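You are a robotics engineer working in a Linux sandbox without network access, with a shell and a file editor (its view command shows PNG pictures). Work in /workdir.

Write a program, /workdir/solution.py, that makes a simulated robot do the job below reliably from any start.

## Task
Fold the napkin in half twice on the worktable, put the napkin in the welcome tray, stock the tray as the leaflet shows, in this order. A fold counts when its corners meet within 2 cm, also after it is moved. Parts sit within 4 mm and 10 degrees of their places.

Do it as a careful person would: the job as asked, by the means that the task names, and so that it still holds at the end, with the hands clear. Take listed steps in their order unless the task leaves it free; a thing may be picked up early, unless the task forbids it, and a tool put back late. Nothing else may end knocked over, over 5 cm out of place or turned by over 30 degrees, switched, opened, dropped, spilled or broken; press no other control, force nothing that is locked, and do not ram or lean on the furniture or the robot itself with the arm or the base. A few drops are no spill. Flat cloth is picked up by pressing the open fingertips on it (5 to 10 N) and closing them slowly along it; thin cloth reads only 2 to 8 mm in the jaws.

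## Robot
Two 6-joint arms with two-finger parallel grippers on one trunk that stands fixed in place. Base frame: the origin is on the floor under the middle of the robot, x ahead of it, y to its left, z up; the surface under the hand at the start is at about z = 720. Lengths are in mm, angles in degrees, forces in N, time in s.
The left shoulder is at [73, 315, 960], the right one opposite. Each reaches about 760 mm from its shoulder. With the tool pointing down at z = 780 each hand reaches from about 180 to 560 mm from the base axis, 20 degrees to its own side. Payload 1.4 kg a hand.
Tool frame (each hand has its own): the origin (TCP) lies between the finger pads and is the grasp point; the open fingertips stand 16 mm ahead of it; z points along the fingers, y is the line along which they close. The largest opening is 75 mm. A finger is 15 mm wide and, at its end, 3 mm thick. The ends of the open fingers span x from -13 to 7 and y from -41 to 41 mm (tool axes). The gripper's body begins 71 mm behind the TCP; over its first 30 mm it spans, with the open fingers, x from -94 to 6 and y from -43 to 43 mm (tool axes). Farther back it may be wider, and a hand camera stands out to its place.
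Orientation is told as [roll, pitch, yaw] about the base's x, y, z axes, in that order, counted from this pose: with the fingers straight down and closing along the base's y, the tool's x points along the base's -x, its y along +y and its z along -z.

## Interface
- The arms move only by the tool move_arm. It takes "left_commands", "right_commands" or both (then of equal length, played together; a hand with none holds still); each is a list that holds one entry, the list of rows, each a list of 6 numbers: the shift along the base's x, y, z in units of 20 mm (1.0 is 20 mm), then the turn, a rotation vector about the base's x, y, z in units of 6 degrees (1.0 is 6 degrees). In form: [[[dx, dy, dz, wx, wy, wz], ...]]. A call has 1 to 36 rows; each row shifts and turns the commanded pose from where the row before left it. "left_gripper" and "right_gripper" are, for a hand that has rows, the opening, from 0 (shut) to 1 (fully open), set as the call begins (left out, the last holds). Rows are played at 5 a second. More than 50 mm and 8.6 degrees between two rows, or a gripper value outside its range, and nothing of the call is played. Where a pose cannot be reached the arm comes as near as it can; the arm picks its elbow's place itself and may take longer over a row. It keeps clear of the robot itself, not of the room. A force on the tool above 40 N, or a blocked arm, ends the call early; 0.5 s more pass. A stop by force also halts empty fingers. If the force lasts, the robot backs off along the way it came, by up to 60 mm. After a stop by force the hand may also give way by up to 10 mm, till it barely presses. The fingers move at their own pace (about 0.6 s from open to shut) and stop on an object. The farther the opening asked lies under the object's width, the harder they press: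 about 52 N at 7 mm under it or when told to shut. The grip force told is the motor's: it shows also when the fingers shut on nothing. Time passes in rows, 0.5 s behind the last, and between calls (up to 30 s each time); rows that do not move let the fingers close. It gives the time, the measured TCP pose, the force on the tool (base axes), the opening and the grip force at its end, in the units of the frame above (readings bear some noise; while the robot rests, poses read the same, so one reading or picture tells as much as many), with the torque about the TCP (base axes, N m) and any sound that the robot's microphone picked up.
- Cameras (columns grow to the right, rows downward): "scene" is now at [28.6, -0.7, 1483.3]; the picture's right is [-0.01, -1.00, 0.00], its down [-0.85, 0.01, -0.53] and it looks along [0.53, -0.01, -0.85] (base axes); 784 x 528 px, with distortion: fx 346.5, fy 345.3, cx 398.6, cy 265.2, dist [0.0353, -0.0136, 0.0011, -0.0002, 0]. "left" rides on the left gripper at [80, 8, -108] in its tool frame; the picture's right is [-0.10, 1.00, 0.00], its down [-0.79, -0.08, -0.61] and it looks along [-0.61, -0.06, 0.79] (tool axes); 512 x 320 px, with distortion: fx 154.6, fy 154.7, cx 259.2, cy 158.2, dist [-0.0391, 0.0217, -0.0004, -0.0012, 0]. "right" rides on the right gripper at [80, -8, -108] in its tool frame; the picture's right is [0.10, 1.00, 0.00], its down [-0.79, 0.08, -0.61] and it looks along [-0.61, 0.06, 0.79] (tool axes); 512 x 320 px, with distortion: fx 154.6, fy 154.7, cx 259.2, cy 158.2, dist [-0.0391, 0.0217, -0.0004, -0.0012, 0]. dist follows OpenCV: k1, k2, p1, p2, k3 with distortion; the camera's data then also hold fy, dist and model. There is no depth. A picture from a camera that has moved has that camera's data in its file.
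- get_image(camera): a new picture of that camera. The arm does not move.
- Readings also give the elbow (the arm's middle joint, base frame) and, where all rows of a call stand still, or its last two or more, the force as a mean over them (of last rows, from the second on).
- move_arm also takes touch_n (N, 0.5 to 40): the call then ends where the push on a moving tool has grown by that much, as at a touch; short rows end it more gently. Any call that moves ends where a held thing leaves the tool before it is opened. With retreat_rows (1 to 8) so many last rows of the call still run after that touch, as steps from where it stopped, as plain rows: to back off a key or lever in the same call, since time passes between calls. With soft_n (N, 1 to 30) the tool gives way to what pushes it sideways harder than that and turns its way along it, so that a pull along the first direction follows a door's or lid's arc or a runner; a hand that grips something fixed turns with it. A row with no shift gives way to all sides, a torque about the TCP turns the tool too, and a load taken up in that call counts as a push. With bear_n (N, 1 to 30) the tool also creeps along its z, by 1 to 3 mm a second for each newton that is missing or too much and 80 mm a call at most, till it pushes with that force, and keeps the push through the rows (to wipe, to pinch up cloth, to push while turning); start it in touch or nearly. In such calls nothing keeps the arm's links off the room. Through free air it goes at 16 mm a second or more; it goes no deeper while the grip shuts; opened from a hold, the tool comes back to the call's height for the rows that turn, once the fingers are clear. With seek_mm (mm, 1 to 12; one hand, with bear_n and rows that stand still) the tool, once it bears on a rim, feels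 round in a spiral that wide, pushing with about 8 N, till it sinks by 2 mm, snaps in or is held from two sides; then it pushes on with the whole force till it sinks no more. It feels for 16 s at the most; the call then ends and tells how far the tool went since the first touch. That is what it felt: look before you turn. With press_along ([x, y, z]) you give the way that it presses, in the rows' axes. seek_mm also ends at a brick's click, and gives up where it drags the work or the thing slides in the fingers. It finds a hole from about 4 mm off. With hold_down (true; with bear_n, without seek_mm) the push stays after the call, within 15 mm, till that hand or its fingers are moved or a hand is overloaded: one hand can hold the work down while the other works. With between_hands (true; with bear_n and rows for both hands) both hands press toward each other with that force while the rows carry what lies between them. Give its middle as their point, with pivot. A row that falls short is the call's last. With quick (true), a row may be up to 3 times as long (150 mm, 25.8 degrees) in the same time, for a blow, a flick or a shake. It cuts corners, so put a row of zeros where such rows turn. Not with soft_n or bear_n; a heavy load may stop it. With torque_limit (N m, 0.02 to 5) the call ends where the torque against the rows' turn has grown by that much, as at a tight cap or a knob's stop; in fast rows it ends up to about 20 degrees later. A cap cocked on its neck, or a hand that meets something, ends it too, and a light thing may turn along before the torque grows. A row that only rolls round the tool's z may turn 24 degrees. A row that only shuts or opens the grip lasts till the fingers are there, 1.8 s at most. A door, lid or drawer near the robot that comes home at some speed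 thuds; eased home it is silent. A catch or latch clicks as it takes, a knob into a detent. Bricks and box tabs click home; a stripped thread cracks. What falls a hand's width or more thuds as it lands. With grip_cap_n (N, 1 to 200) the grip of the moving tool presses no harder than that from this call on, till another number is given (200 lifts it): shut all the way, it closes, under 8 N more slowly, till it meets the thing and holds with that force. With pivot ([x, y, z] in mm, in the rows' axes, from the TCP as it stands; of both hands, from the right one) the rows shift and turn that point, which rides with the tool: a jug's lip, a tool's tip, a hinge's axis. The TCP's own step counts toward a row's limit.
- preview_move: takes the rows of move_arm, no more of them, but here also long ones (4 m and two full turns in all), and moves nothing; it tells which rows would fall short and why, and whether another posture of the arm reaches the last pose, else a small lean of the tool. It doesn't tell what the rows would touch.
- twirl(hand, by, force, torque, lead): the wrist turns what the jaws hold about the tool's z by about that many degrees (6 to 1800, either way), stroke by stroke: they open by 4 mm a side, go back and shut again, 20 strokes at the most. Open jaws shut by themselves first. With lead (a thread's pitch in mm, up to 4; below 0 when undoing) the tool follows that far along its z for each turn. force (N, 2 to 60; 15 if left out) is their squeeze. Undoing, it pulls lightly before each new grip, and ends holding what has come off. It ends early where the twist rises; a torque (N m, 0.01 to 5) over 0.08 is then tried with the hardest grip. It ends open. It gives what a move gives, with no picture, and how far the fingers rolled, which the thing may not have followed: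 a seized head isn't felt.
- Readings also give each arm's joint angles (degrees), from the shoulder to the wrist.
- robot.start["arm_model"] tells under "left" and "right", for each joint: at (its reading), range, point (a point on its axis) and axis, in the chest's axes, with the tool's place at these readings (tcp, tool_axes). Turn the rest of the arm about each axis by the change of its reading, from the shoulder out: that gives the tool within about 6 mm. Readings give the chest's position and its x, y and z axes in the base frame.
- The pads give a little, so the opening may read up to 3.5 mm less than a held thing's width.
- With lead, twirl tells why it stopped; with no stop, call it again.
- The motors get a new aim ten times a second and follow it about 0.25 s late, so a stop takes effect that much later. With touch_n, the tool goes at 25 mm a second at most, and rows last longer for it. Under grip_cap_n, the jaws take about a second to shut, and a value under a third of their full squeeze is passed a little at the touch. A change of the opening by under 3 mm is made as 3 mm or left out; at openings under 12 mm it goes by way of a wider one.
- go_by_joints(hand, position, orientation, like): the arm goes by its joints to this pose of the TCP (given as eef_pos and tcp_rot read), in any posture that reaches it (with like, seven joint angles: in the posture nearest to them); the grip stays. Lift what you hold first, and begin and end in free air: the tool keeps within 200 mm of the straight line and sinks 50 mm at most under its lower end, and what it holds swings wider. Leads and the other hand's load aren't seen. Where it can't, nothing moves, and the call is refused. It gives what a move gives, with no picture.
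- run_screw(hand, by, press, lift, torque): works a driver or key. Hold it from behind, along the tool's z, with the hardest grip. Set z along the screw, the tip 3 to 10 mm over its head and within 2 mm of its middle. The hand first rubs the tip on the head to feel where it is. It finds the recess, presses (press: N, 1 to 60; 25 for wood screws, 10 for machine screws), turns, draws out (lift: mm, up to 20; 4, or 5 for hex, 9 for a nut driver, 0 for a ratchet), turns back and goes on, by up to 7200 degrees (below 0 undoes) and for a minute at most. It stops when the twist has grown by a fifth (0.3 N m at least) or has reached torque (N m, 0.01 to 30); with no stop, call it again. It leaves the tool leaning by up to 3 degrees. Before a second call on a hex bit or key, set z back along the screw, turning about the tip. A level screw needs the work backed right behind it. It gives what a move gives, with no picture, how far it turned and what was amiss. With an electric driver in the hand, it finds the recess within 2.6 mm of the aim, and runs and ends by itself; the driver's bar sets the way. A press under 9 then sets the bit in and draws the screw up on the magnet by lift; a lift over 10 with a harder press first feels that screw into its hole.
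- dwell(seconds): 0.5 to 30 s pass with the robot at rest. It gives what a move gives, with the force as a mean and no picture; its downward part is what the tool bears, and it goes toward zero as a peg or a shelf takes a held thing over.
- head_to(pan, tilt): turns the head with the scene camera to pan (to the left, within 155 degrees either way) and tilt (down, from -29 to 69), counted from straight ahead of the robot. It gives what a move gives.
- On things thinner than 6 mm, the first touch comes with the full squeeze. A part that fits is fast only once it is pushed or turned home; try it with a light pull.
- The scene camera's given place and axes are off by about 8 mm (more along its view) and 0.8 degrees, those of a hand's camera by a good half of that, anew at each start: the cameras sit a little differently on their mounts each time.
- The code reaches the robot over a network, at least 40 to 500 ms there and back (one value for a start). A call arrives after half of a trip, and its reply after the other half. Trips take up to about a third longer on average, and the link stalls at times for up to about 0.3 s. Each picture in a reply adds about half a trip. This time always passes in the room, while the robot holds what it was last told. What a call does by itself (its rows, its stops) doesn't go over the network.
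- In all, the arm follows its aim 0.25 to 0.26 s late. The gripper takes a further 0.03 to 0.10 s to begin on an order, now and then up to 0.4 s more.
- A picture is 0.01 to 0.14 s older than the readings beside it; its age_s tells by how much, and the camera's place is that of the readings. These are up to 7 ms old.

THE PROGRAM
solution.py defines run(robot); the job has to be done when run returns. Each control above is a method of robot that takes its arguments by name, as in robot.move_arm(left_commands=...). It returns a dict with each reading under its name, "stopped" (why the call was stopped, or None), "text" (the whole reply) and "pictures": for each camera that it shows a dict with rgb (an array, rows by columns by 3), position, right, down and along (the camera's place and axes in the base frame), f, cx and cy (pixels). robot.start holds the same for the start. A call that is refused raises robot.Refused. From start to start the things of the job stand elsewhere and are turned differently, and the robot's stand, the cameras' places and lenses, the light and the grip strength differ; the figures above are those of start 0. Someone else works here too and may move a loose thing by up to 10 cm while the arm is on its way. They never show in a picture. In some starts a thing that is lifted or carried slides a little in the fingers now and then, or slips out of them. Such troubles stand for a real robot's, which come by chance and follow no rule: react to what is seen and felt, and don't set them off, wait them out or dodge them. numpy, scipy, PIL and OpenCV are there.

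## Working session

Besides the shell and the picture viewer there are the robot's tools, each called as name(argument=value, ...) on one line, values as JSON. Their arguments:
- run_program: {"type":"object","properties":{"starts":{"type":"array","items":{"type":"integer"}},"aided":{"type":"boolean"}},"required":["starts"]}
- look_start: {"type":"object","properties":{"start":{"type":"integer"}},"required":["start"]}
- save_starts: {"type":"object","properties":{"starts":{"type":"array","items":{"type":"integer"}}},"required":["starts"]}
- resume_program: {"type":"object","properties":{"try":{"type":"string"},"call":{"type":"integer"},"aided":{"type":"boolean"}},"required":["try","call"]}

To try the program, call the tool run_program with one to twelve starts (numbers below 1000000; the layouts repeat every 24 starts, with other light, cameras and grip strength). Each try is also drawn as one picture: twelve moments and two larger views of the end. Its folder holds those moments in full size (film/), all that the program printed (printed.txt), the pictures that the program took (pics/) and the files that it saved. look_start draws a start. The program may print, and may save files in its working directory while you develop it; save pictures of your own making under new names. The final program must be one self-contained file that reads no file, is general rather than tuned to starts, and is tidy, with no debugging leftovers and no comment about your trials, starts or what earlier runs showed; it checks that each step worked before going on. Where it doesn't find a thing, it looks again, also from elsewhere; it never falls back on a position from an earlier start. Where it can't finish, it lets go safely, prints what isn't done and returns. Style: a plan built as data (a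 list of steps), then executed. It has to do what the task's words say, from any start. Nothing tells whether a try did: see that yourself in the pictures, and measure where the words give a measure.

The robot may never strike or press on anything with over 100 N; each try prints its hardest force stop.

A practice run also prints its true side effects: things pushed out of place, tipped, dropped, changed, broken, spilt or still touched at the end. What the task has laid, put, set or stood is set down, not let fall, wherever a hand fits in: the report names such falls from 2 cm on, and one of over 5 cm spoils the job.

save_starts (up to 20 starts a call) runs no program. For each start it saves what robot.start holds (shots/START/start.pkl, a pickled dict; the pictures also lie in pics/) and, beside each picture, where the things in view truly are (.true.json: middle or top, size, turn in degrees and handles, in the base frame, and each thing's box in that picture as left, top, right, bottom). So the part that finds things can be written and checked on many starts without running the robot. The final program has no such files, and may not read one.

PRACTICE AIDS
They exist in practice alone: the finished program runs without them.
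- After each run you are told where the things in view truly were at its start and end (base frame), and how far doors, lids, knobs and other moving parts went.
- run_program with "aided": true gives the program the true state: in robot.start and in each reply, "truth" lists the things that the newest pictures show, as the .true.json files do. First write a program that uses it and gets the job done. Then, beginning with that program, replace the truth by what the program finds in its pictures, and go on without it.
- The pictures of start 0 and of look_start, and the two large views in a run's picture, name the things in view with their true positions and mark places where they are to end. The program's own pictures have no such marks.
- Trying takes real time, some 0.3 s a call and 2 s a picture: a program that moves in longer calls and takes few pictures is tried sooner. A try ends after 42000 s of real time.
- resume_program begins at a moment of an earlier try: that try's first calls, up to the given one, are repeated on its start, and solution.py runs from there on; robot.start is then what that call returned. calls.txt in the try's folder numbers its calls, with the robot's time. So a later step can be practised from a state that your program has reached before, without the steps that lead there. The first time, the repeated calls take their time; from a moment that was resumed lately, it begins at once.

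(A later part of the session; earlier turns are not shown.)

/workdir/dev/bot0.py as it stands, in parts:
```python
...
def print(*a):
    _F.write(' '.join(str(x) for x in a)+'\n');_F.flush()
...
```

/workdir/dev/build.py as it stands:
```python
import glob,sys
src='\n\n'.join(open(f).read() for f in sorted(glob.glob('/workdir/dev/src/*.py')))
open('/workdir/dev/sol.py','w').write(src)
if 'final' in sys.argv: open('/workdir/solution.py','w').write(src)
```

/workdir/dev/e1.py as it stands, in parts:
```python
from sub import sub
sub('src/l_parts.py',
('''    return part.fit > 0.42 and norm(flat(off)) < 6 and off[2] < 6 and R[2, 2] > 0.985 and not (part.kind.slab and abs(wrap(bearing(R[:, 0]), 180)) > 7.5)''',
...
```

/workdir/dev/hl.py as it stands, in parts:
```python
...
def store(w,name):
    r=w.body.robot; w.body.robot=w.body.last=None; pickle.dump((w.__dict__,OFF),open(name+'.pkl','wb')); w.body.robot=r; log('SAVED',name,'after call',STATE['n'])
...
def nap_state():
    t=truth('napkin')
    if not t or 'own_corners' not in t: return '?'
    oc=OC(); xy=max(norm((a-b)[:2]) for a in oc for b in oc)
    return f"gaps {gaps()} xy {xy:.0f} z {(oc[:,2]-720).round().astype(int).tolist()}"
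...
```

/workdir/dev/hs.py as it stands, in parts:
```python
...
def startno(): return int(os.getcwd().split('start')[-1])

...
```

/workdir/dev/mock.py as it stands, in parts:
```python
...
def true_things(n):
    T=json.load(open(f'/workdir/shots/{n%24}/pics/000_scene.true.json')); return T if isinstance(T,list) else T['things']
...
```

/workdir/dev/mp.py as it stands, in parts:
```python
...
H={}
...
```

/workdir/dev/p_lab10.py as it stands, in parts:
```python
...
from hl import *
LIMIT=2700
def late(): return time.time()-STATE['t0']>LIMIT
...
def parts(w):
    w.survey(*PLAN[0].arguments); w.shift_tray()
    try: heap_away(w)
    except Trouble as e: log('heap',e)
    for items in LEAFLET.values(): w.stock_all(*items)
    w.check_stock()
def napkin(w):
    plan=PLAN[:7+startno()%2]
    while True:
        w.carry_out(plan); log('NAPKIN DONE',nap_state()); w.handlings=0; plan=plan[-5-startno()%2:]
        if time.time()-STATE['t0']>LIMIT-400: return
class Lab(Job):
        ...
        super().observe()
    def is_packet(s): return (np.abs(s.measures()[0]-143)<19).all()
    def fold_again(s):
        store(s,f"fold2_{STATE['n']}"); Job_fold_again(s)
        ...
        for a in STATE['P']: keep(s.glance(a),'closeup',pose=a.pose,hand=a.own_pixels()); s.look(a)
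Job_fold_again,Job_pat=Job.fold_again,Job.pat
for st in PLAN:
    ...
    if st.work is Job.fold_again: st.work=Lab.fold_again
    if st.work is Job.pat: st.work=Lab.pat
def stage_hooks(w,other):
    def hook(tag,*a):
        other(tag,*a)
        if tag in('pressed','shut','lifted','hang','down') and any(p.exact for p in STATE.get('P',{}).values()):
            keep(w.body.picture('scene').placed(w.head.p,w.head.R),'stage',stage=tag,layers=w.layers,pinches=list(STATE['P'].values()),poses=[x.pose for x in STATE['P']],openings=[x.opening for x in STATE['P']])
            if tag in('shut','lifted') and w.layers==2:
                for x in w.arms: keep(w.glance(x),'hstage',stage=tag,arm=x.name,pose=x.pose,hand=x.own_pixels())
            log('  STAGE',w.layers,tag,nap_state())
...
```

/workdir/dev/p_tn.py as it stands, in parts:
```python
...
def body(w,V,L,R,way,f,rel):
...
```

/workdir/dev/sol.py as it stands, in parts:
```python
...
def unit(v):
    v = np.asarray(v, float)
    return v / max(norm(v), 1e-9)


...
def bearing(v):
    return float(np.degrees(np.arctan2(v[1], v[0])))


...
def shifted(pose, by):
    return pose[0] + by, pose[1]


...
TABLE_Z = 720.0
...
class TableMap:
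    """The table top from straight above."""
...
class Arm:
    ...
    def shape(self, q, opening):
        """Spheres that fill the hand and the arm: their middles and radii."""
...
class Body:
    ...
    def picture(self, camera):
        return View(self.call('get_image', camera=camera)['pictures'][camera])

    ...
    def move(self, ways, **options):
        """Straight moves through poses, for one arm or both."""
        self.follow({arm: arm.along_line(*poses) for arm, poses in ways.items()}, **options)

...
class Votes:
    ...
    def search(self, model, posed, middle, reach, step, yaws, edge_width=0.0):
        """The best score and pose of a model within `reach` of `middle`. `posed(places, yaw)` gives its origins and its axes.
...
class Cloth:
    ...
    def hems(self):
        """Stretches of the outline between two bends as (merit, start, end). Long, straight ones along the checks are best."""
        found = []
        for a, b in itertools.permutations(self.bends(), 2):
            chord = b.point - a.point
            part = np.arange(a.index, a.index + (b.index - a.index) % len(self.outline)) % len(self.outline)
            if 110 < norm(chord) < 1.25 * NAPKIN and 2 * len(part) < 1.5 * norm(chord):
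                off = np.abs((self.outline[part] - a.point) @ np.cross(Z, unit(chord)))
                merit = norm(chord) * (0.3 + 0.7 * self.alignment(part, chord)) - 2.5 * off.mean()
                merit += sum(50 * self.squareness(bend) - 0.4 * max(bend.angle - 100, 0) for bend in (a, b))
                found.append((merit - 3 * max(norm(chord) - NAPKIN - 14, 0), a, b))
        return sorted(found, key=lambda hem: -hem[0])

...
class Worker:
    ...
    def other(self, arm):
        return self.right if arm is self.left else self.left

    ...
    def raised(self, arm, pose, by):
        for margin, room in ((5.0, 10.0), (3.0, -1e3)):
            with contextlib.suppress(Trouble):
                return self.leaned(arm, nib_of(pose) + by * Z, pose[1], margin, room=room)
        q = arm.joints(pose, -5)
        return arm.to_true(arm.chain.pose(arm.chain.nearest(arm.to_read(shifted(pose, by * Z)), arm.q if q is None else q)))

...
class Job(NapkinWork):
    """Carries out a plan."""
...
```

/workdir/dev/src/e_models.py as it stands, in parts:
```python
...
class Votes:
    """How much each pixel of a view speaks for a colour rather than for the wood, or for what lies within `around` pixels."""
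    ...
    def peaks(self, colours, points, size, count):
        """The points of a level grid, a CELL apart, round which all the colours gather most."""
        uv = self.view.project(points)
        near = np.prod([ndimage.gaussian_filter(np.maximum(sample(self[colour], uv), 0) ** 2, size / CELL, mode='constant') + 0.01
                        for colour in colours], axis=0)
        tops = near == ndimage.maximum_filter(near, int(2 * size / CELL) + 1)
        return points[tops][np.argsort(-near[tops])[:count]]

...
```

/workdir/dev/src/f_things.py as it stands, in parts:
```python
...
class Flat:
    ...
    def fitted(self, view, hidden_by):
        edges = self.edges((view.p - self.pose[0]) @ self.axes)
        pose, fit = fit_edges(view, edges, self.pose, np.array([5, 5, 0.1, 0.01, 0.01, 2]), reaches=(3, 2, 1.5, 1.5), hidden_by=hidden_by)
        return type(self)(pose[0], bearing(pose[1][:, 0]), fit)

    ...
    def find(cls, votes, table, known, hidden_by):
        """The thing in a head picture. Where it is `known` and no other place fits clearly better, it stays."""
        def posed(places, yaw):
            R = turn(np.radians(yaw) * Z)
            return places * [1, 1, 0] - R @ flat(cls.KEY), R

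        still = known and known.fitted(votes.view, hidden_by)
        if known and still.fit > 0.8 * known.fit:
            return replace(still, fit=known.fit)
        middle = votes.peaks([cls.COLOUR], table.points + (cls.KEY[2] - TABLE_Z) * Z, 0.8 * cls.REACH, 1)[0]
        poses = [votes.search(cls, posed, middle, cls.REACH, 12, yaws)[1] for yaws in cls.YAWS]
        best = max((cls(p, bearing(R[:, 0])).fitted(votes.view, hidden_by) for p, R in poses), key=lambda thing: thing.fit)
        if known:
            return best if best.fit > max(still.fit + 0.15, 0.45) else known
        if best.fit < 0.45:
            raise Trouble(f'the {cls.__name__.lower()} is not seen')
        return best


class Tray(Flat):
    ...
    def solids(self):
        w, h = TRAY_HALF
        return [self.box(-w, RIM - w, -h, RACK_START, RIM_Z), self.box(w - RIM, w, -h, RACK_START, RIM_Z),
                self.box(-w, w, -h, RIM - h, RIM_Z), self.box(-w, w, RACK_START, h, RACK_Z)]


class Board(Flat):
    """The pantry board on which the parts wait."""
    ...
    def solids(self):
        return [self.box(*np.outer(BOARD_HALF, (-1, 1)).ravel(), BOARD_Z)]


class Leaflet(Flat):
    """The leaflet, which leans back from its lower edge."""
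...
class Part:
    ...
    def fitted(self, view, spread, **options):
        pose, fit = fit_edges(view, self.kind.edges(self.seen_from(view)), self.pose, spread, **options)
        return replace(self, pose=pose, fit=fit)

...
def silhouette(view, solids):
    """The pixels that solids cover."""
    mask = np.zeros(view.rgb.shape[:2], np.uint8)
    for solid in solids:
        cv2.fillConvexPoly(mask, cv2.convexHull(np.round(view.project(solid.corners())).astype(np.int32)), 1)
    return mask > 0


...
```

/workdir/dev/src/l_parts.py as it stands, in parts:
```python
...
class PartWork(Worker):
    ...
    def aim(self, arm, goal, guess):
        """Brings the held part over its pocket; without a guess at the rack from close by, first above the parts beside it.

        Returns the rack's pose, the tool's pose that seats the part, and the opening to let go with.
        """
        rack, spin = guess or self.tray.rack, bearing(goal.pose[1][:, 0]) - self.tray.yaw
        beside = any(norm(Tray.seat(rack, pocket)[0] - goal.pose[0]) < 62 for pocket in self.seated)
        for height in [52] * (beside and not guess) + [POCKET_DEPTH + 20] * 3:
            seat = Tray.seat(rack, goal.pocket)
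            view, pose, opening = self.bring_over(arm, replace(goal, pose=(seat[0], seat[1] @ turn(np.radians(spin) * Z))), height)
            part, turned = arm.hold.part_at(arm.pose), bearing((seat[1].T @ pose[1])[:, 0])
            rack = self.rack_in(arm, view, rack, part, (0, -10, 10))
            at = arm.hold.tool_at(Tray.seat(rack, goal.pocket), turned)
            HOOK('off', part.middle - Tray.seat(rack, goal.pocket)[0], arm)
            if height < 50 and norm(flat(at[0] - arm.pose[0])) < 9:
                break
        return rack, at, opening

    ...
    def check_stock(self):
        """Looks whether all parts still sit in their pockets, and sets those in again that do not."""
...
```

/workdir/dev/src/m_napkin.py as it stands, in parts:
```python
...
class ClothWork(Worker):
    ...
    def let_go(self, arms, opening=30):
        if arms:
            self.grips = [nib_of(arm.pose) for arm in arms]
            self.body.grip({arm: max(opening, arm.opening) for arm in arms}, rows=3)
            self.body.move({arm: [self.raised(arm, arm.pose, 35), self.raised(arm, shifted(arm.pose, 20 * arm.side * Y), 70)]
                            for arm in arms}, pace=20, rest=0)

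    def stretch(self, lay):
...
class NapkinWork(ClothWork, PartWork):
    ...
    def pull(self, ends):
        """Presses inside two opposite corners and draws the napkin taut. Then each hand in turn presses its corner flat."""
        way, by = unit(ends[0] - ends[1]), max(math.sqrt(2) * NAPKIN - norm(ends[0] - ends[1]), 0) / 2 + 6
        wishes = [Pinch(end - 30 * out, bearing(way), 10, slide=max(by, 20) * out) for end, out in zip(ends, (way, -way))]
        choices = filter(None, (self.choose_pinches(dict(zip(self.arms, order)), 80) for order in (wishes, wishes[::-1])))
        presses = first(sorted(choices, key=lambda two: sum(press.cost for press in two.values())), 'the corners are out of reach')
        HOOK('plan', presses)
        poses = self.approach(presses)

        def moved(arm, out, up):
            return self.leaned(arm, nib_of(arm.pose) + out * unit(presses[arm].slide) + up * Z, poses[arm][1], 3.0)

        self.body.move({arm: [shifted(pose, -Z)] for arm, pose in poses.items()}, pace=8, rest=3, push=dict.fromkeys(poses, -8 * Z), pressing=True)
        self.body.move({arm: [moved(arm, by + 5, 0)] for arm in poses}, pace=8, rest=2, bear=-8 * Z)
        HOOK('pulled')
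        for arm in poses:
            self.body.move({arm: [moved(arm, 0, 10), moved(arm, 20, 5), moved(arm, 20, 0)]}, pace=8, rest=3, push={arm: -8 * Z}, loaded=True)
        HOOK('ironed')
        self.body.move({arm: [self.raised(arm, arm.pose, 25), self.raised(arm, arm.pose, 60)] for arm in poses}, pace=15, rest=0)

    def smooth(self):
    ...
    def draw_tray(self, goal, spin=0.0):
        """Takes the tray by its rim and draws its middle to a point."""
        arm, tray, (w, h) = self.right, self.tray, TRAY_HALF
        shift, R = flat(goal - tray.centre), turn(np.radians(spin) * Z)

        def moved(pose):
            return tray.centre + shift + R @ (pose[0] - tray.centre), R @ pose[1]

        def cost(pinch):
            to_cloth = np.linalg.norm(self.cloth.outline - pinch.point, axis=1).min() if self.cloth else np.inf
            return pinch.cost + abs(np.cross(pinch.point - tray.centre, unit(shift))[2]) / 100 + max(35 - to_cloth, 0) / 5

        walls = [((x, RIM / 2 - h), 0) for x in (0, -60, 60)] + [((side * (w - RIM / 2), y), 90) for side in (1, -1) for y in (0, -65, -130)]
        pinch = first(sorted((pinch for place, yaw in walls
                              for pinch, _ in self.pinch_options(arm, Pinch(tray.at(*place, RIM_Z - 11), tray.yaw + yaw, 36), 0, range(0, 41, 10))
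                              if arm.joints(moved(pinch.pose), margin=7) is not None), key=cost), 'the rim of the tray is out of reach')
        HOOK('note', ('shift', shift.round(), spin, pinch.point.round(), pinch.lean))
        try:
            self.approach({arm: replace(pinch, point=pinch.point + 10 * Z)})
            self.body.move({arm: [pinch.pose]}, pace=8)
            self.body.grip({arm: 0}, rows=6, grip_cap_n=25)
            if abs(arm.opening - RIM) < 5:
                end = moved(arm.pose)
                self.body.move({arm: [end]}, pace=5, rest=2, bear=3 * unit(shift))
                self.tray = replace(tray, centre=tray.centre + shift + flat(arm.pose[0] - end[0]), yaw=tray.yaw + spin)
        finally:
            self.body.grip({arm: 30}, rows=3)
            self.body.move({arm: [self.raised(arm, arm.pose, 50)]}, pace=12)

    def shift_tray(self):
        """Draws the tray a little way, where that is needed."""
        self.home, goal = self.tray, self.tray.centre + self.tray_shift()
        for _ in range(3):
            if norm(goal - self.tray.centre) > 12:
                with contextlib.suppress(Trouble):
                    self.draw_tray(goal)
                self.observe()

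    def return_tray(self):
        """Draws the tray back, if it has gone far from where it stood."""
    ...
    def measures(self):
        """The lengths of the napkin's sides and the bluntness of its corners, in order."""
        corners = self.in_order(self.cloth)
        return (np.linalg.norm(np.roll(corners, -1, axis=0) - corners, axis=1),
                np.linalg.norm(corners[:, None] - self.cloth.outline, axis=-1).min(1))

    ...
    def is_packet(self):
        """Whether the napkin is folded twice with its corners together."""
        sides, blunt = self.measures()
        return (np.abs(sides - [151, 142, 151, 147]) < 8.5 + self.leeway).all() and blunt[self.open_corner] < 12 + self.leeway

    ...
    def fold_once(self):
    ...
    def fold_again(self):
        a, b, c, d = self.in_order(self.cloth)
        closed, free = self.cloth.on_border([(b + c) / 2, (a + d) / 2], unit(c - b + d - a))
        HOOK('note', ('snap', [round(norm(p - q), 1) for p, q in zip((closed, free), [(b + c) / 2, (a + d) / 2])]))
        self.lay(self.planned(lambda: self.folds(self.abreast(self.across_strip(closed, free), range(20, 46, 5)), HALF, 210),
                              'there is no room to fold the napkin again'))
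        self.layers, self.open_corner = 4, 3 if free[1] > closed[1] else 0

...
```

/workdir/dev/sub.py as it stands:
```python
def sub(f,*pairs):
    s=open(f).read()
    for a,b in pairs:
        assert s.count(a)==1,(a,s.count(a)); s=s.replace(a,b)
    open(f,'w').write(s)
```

View /workdir/dev/a.png

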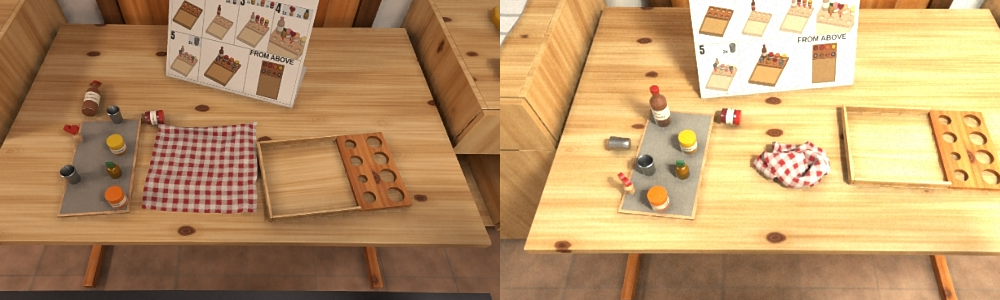

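```bash
cd /workdir/dev; grep -n -A24 "^class Board" src/f_things.py | cut -d- -f2- | cut -c1-200; grep -n -A62 "^class Votes" src/e_models.py | cut -d- -f2- | cut -c1-200 | head -48; grep -n "felt" src/e_models.py | cut -c1-220; python - <<'E'
from mp import *
h=H[20]; print(h['n'],h['mid'],h['view'].p,[t for t in true_things(20) if 'board' in t['name'] or 'workt' in t['name']])
T=TableMap(h['mid']); T.add(h['view'],T.known); v=h['view']; b=np.zeros(v.rgb.shape[:2],bool)
L=Leaflet.find(Votes(v,T),T,None,b); V=Votes(v,T,ignored=silhouette(v,L.solids())); print(L, V.peaks([Board.COLOUR],T.points,0.8*Board.REACH,3))
E
```

```text
133:class Board(Flat):
    """The pantry board on which the parts wait."""
    COLOUR, KEY, REACH = 'felt', BOARD_Z * Z, 84
    YAWS = [range(-180, 0, 10)]
    FELT = rectangle(*np.outer(BOARD_HALF - 6, (-1, 1)).ravel())

    @classmethod
    @functools.cache
    def whole_skin(cls, step):
        return patch(cls.FELT, BOARD_Z * Z, X, Y, 'felt', step)

    @classmethod
    def skin(cls, eye, step):
        return cls.whole_skin(step)

    @classmethod
    def edges(cls, eye):
        return strokes(np.array(cls.FELT) @ [X, Y] + BOARD_Z * Z, 6)

    def floor(self, points):
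        """The height on which things stand at these points."""
        return np.where((np.abs(((points - self.centre) @ self.axes)[..., :2]) < BOARD_HALF + 8).all(-1), BOARD_Z, TABLE_Z)

    def solids(self):
        return [self.box(*np.outer(BOARD_HALF, (-1, 1)).ravel(), BOARD_Z)]
21:class Votes:
    """How much each pixel of a view speaks for a colour rather than for the wood, or for what lies within `around` pixels."""

    def __init__(self, view, table, around=0, ignored=None, felt=False):
        points = table.points[::4, ::4][table.known[::4, ::4]]
        uv = view.project(points)
        wood = sample(tints(view.rgb), uv[view.shows(uv) & ((points - view.p) @ view.R[:, 2] > 20)])
        wood = np.median(wood[wood[:, 1] > 0.2], axis=0)
        self.view, self.tints, self.maps = view, tints(view.rgb) - wood, {}
        self.ground = 0.03 + 0.5 * self.density(*np.split(np.array(COLOURS['wood']), 2))
        if around:
            nearby = tints(cv2.medianBlur(view.rgb, 2 * int(around) + 1)) - wood
            self.ground += 0.5 * self.density(nearby - [0, 0, 0.1], np.array([0.04, 0.05, 0.22]))
        self.ground += 0.5 * felt * self.density(*np.split(np.array(COLOURS['felt']), 2))
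        self.counts = np.ones(self.ground.shape, np.float32) if ignored is None else 1 - ignored.astype(np.float32)

    def density(self, mean, spread):
        gaps = (self.tints - mean) / spread
        gaps[..., 0] *= np.where((gaps[..., 0] < 0) & (self.view.rgb[..., 0] > 245), 0.4, 1)
        return (1 + (gaps ** 2).sum(-1) / 5) ** -4 / (15 * spread.prod())

    def __getitem__(self, colour):
        if colour.startswith('not '):
            return -self[colour[4:]]
        if colour not in self.maps:
            ratio = self.density(*np.split(np.array(COLOURS[colour]), 2)) / self.ground
            self.maps[colour] = np.pad((self.counts * np.tanh(np.log(ratio) / 3))[1:-1, 1:-1].astype(np.float32), 1)
        return self.maps[colour]

    def borders(self):
        """For eight directions, how clearly the colour changes in that direction at each pixel."""
        image = blur(self.view.rgb, 0.8)
        slopes = [(g - 0.6 * g.mean(-1, keepdims=True)) / np.sqrt(image.mean(-1, keepdims=True) + 20) for g in np.gradient(image, axis=(1, 0))]
        sizes = np.array([np.linalg.norm(math.cos(a) * slopes[0] + math.sin(a) * slopes[1], axis=-1) for a in np.arange(8) * np.pi / 8])
        return (np.tanh(np.maximum(sizes - 0.7 * np.roll(sizes, 4, axis=0), 0) / 0.5) - 0.3).astype(np.float32) * self.counts

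    def outlines(self, edges, places, R):
        """How well edges, turned by `R`, fit at each of some places."""
        a, b = (self.view.project(places.mean(0) + points @ R.T) for points in (edges[:, 0], edges[:, 0] + edges[:, 1]))
        ways = np.round(np.arctan2(*(b - a).T[::-1]) * 8 / np.pi + 4).astype(int) % 8
        uv, long = self.view.project(places[:, None] + edges[:, 0] @ R.T), np.linalg.norm(b - a, axis=1)
        return sum(sample(self.borders[way], uv[:, ways == way]) @ long[ways == way] for way in set(ways)) / np.percentile(long, 90)

    def without(self, pixels):
        """The votes with these pixels, which are explained, counting against everything."""
        rest = copy.copy(self)
        rest.maps = {colour: np.where(np.pad(pixels[1:-1, 1:-1], 1), np.minimum(votes, -0.1), votes) for colour, votes in self.maps.items()}
7:    'rack': (0.21, 0.17, -0.15, 0.05, 0.07, 0.25), 'felt': (-0.16, -0.28, -0.30, 0.04, 0.05, 0.18),
24:    def __init__(self, view, table, around=0, ignored=None, felt=False):
34:        self.ground += 0.5 * felt * self.density(*np.split(np.array(COLOURS['felt']), 2))
140 [ 716. -160.] [  32.    4. 1483.] [{'name': 'worktable', 'top': [710.0, -155.0, 720.0], 'size': [1230.0, 800.0], 'yaw': -90.0}, {'name': 'pantry board', 'centre': [523.0, 189.0, 724.0], 'size': [170.0, 300.0, 9.0], 'yaw': -96.0, 'tilt': 0, 'foot_top_z': [720.0, 729.0], 'box': [336, 214, 422, 306]}]
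Leaflet(centre=array([752., -85.,   0.]), yaw=-82.26493019285623, fit=np.float64(0.6947919059700025)) [[ 380. -693.  720.]
 [ 548.  197.  720.]
 [ 552. -395.  720.]]
```

```bash
cd /workdir/dev; python - <<'E'
from sub import sub
sub('src/f_things.py',('''        middle = votes.peaks([cls.COLOUR], table.points + (cls.KEY[2] - TABLE_Z) * Z, 0.8 * cls.REACH, 1)[0]
        poses = [votes.search(cls, posed, middle, cls.REACH, 12, yaws)[1] for yaws in cls.YAWS]
        best = max((cls(p, bearing(R[:, 0])).fitted(votes.view, hidden_by) for p, R in poses), key=lambda thing: thing.fit)
''','''        found = []
        for middle in votes.peaks([cls.COLOUR], table.points + (cls.KEY[2] - TABLE_Z) * Z, 0.8 * cls.REACH, 3):
            poses = [votes.search(cls, posed, middle, cls.REACH, 12, yaws)[1] for yaws in cls.YAWS]
            found += [cls(p, bearing(R[:, 0])).fitted(votes.view, hidden_by) for p, R in poses]
            best = max(found, key=lambda thing: thing.fit)
            if best.fit > 0.62:
                break
'''))
sub('src/m_napkin.py',("bear=3 * unit(shift)","bear=2 * unit(shift)"),("self.tray.centre) > 12:","self.tray.centre) > 15:"))
E
python build.py
(time python mn.py 0 2 7 14 16 20 | cut -c1-330) 2>&1 | head -8; python mp.py 20 22 | sed -E 's/ \| [a-z]+~?:[lr]-?[0-9]+>[SL] c[0-9]+( [0-9]+s)?//g' | cut -c1-330
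```

```text
0: cpu 12 lay2@[577.  52.] | lay2e@[506.  35.] | sw@[436.  20.] 95 | lay2e@[481.   0.] | tray gap 18 ['body', 'finger', array([530.,  51., 846.]), 'lay:2664', 'pinch:2595', 'move:722', 'follow:710'] room 1 (left cam vs 0@[-57.   0. 736.] nib [322.  51. 699.] in ['carry_out', 'napkin_step', 'swivel', 'move']) j3 35 short 0 t 288
2: cpu 12 lay2@[615.  88.] | lay2e@[545.  70.] | sw@[475.  60.] -95 | lay2e@[520.   0.] | tray gap 24 ['body', 'finger', array([556., 104., 845.]), 'lay:2664', 'pinch:2595', 'move:722', 'follow:710'] room -9 (left cam vs 16@[444. 294. 777.] nib [431. 160. 655.] in ['carry_out', 'napkin_step', 'fold_again', 'lay']) j3 38 short 0 
7: cpu 16 shift[-70. 117.] r649 | apric~:l-33>S c6 3s | lay2@[ 628. -108.] | lay2e@[ 558. -100.] | sw@[ 488. -100.] 95 | lay2e@[533. -25.] | tray gap 14 ['mot', 'fore', array([ 411., -130., 1071.]), 'travel:1722', 'go_over:1731', 'move:722', 'follow:710'] room -6 (left finger vs 7@[524. 167. 724.] nib [567.  78. 608.] in ['sprea
14: cpu 17 lay2@[558.   0.] | lay2e@[450.   0.] | sw@[425.   0.] 95 | lay2e@[425.   0.] | tray gap 23 ['cam', 'finger', array([397.,  89., 874.]), 'lay:2664', 'pinch:2595', 'move:722', 'follow:710'] room -1 (right cam vs 0@[-57.   0. 736.] nib [ 262. -160.  693.] in ['spread', 'smooth', 'pull', 'move']) j3 38 short 0 t 289
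16: cpu 16 lay2@[558.   0.] | lay2e@[450.   0.] | sw@[425.   0.] 95 | lay2e@[425.   0.] | tray gap 35  room -1 (left cam vs 0@[-57.   0. 736.] nib [262. 160. 693.] in ['spread', 'smooth', 'pull', 'move']) j3 38 short 0 t 285
20: cpu 16 shift[-132.  -32.] r544 | cranb~:r46>S c16 | lay2@[622. -88.] | lay2e@[551. -85.] | sw@[ 481. -100.] 95 | lay2e@[ 491. -115.] | tray gap 14 ['mot', 'fore', array([ 405., -136., 1070.]), 'travel:1722', 'go_over:1731', 'move:722', 'follow:710'] room -6 (left finger vs 7@[527. 183. 724.] nib [555.  94. 604.] in ['spread'

real	0m45.482s
20: cpu 8+21 fits 0.90 0.85 0.69 shift[-132.  -32.] r544 | flask:r20>P c1 | cranb:r-5>P c1 | apric:r30>P c2 | honey:r-5>P c0 | heart:r-0>P c0 | bell:r40>P c4 | cup:r5>P c2 | !the right hand cannot reach [ 514. -535.  812.] | cup:r-25>P c2 | cup:r-5>P c1 | look11111111 | shift[131.  29.] r644 lev 110 gap 245  room 5  j3 26 short 
22: cpu 8+26 fits 0.95 0.83 0.70 shift[-45.  14.] r612 | flask:r35>P c2 | cranb:r45>P c3 | apric:r40>P c3 | honey:r35>P c4 | heart:r15>P c1 | bell:r20>P c5 | cup:r-10>P c2 | cup:r-15>P c2 | look11111111 | shift[ 45. -16.] r660 lev 150 gap 187  room -4 (left finger vs 11@[409.   0. 740.] nib [404.   5. 754.] in ['stock_all', 'sto
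```

```bash
cd /workdir/dev; python - <<'E'
from sub import sub
sub('src/l_parts.py',("[52] * (beside","[48] * (beside"),("if height < 50 and","if height < 40 and"))
sub('src/m_napkin.py',('''        self.body.move({arm: [self.raised(arm, arm.pose, 25), self.raised(arm, arm.pose, 60)] for arm in poses}, pace=15, rest=0)
''','''        self.lift_off(self.arms)
'''),
('''            self.body.move({arm: [self.raised(arm, arm.pose, 35), self.raised(arm, shifted(arm.pose, 20 * arm.side * Y), 70)]
                            for arm in arms}, pace=20, rest=0)
''','''            self.lift_off(arms)

    def lift_off(self, arms):
        self.body.move({arm: [self.raised(arm, arm.pose, 35), self.raised(arm, shifted(arm.pose, 25 * arm.side * Y), 70)]
                        for arm in arms}, pace=20, rest=0)
'''))
s=open('p_lab10.py').read()
s=s.replace("LIMIT=2700","LIMIT=3300").replace("    w.check_stock()\n","    try: w.check_stock()\n    except Trouble as e: log('FAIL check',e)\n    w.return_tray(); log('PARTS DONE')\n")
s=s.replace("PLAN[:7+startno()%2]","PLAN[:8]").replace("plan[-5-startno()%2:]","plan[-6:]")
s=s.replace("    def is_packet(s): return (np.abs(s.measures()[0]-143)<19).all()","    def is_packet(s): log('STRICT',Job_is_packet(s),s.open_corner); return (np.abs(s.measures()[0]-147)<16).all()")
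s=s.replace("Job_fold_again,Job_pat=Job.fold_again,Job.pat","Job_fold_again,Job_pat,Job_is_packet=Job.fold_again,Job.pat,Job.is_packet")
s=s.replace("        other(tag,*a)\n","        other(tag,*a)\n        if tag=='pulled': w.body.picture('left'); log('  PULLED',nap_state())\n")
s=s.replace("('pressed','shut','lifted','hang','down')","('shut','lifted','hang')").replace("if tag in('shut','lifted') and w.layers==2","if tag=='lifted' and w.layers==2")
s=s.replace("    def fold_again(s):","    def fold_once(s):\n        store(s,f\"fold1_{STATE['n']}\"); Job.fold_once(s)\n    def fold_again(s):").replace("    if st.work is Job.pat:","    if st.work is Job.fold_once: st.work=Lab.fold_once\n    if st.work is Job.pat:")
open('p_lab11.py','w').write(s)
E
python build.py; python -c "import p_lab11"; python mn.py 7 9 | cut -c1-300; sed -i 's/p_t1/p_lab11/' ../solution.py; df -h /workdir | tail -1
```

```text
7: cpu 14 shift[-70. 117.] r649 | apric~:l-33>S c6 3s | lay2@[ 628. -108.] | lay2e@[ 558. -100.] | sw@[ 488. -100.] 95 | lay2e@[533. -25.] | tray gap 18 ['mot', 'fore', array([ 412., -127., 1072.]), 'travel:1722', 'go_over:1731', 'move:722', 'follow:710'] room -16 (left finger vs 10@[557. 126. 753.]
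9: cpu 15 shift[-43.  14.] r566 | cup~:l-30>S c4 2s | lay2@[622. -84.] | lay2e@[551. -80.] | sw@[481. -80.] 95 | lay2e@[526.  -5.] | tray gap 24 ['mot', 'fore', array([ 405., -106., 1070.]), 'travel:1722', 'go_over:1731', 'move:722', 'follow:710'] room -14 (left finger vs 10@[544. 143. 753.] nib [55
/dev/vda        252G   14G   68G  18% /
```

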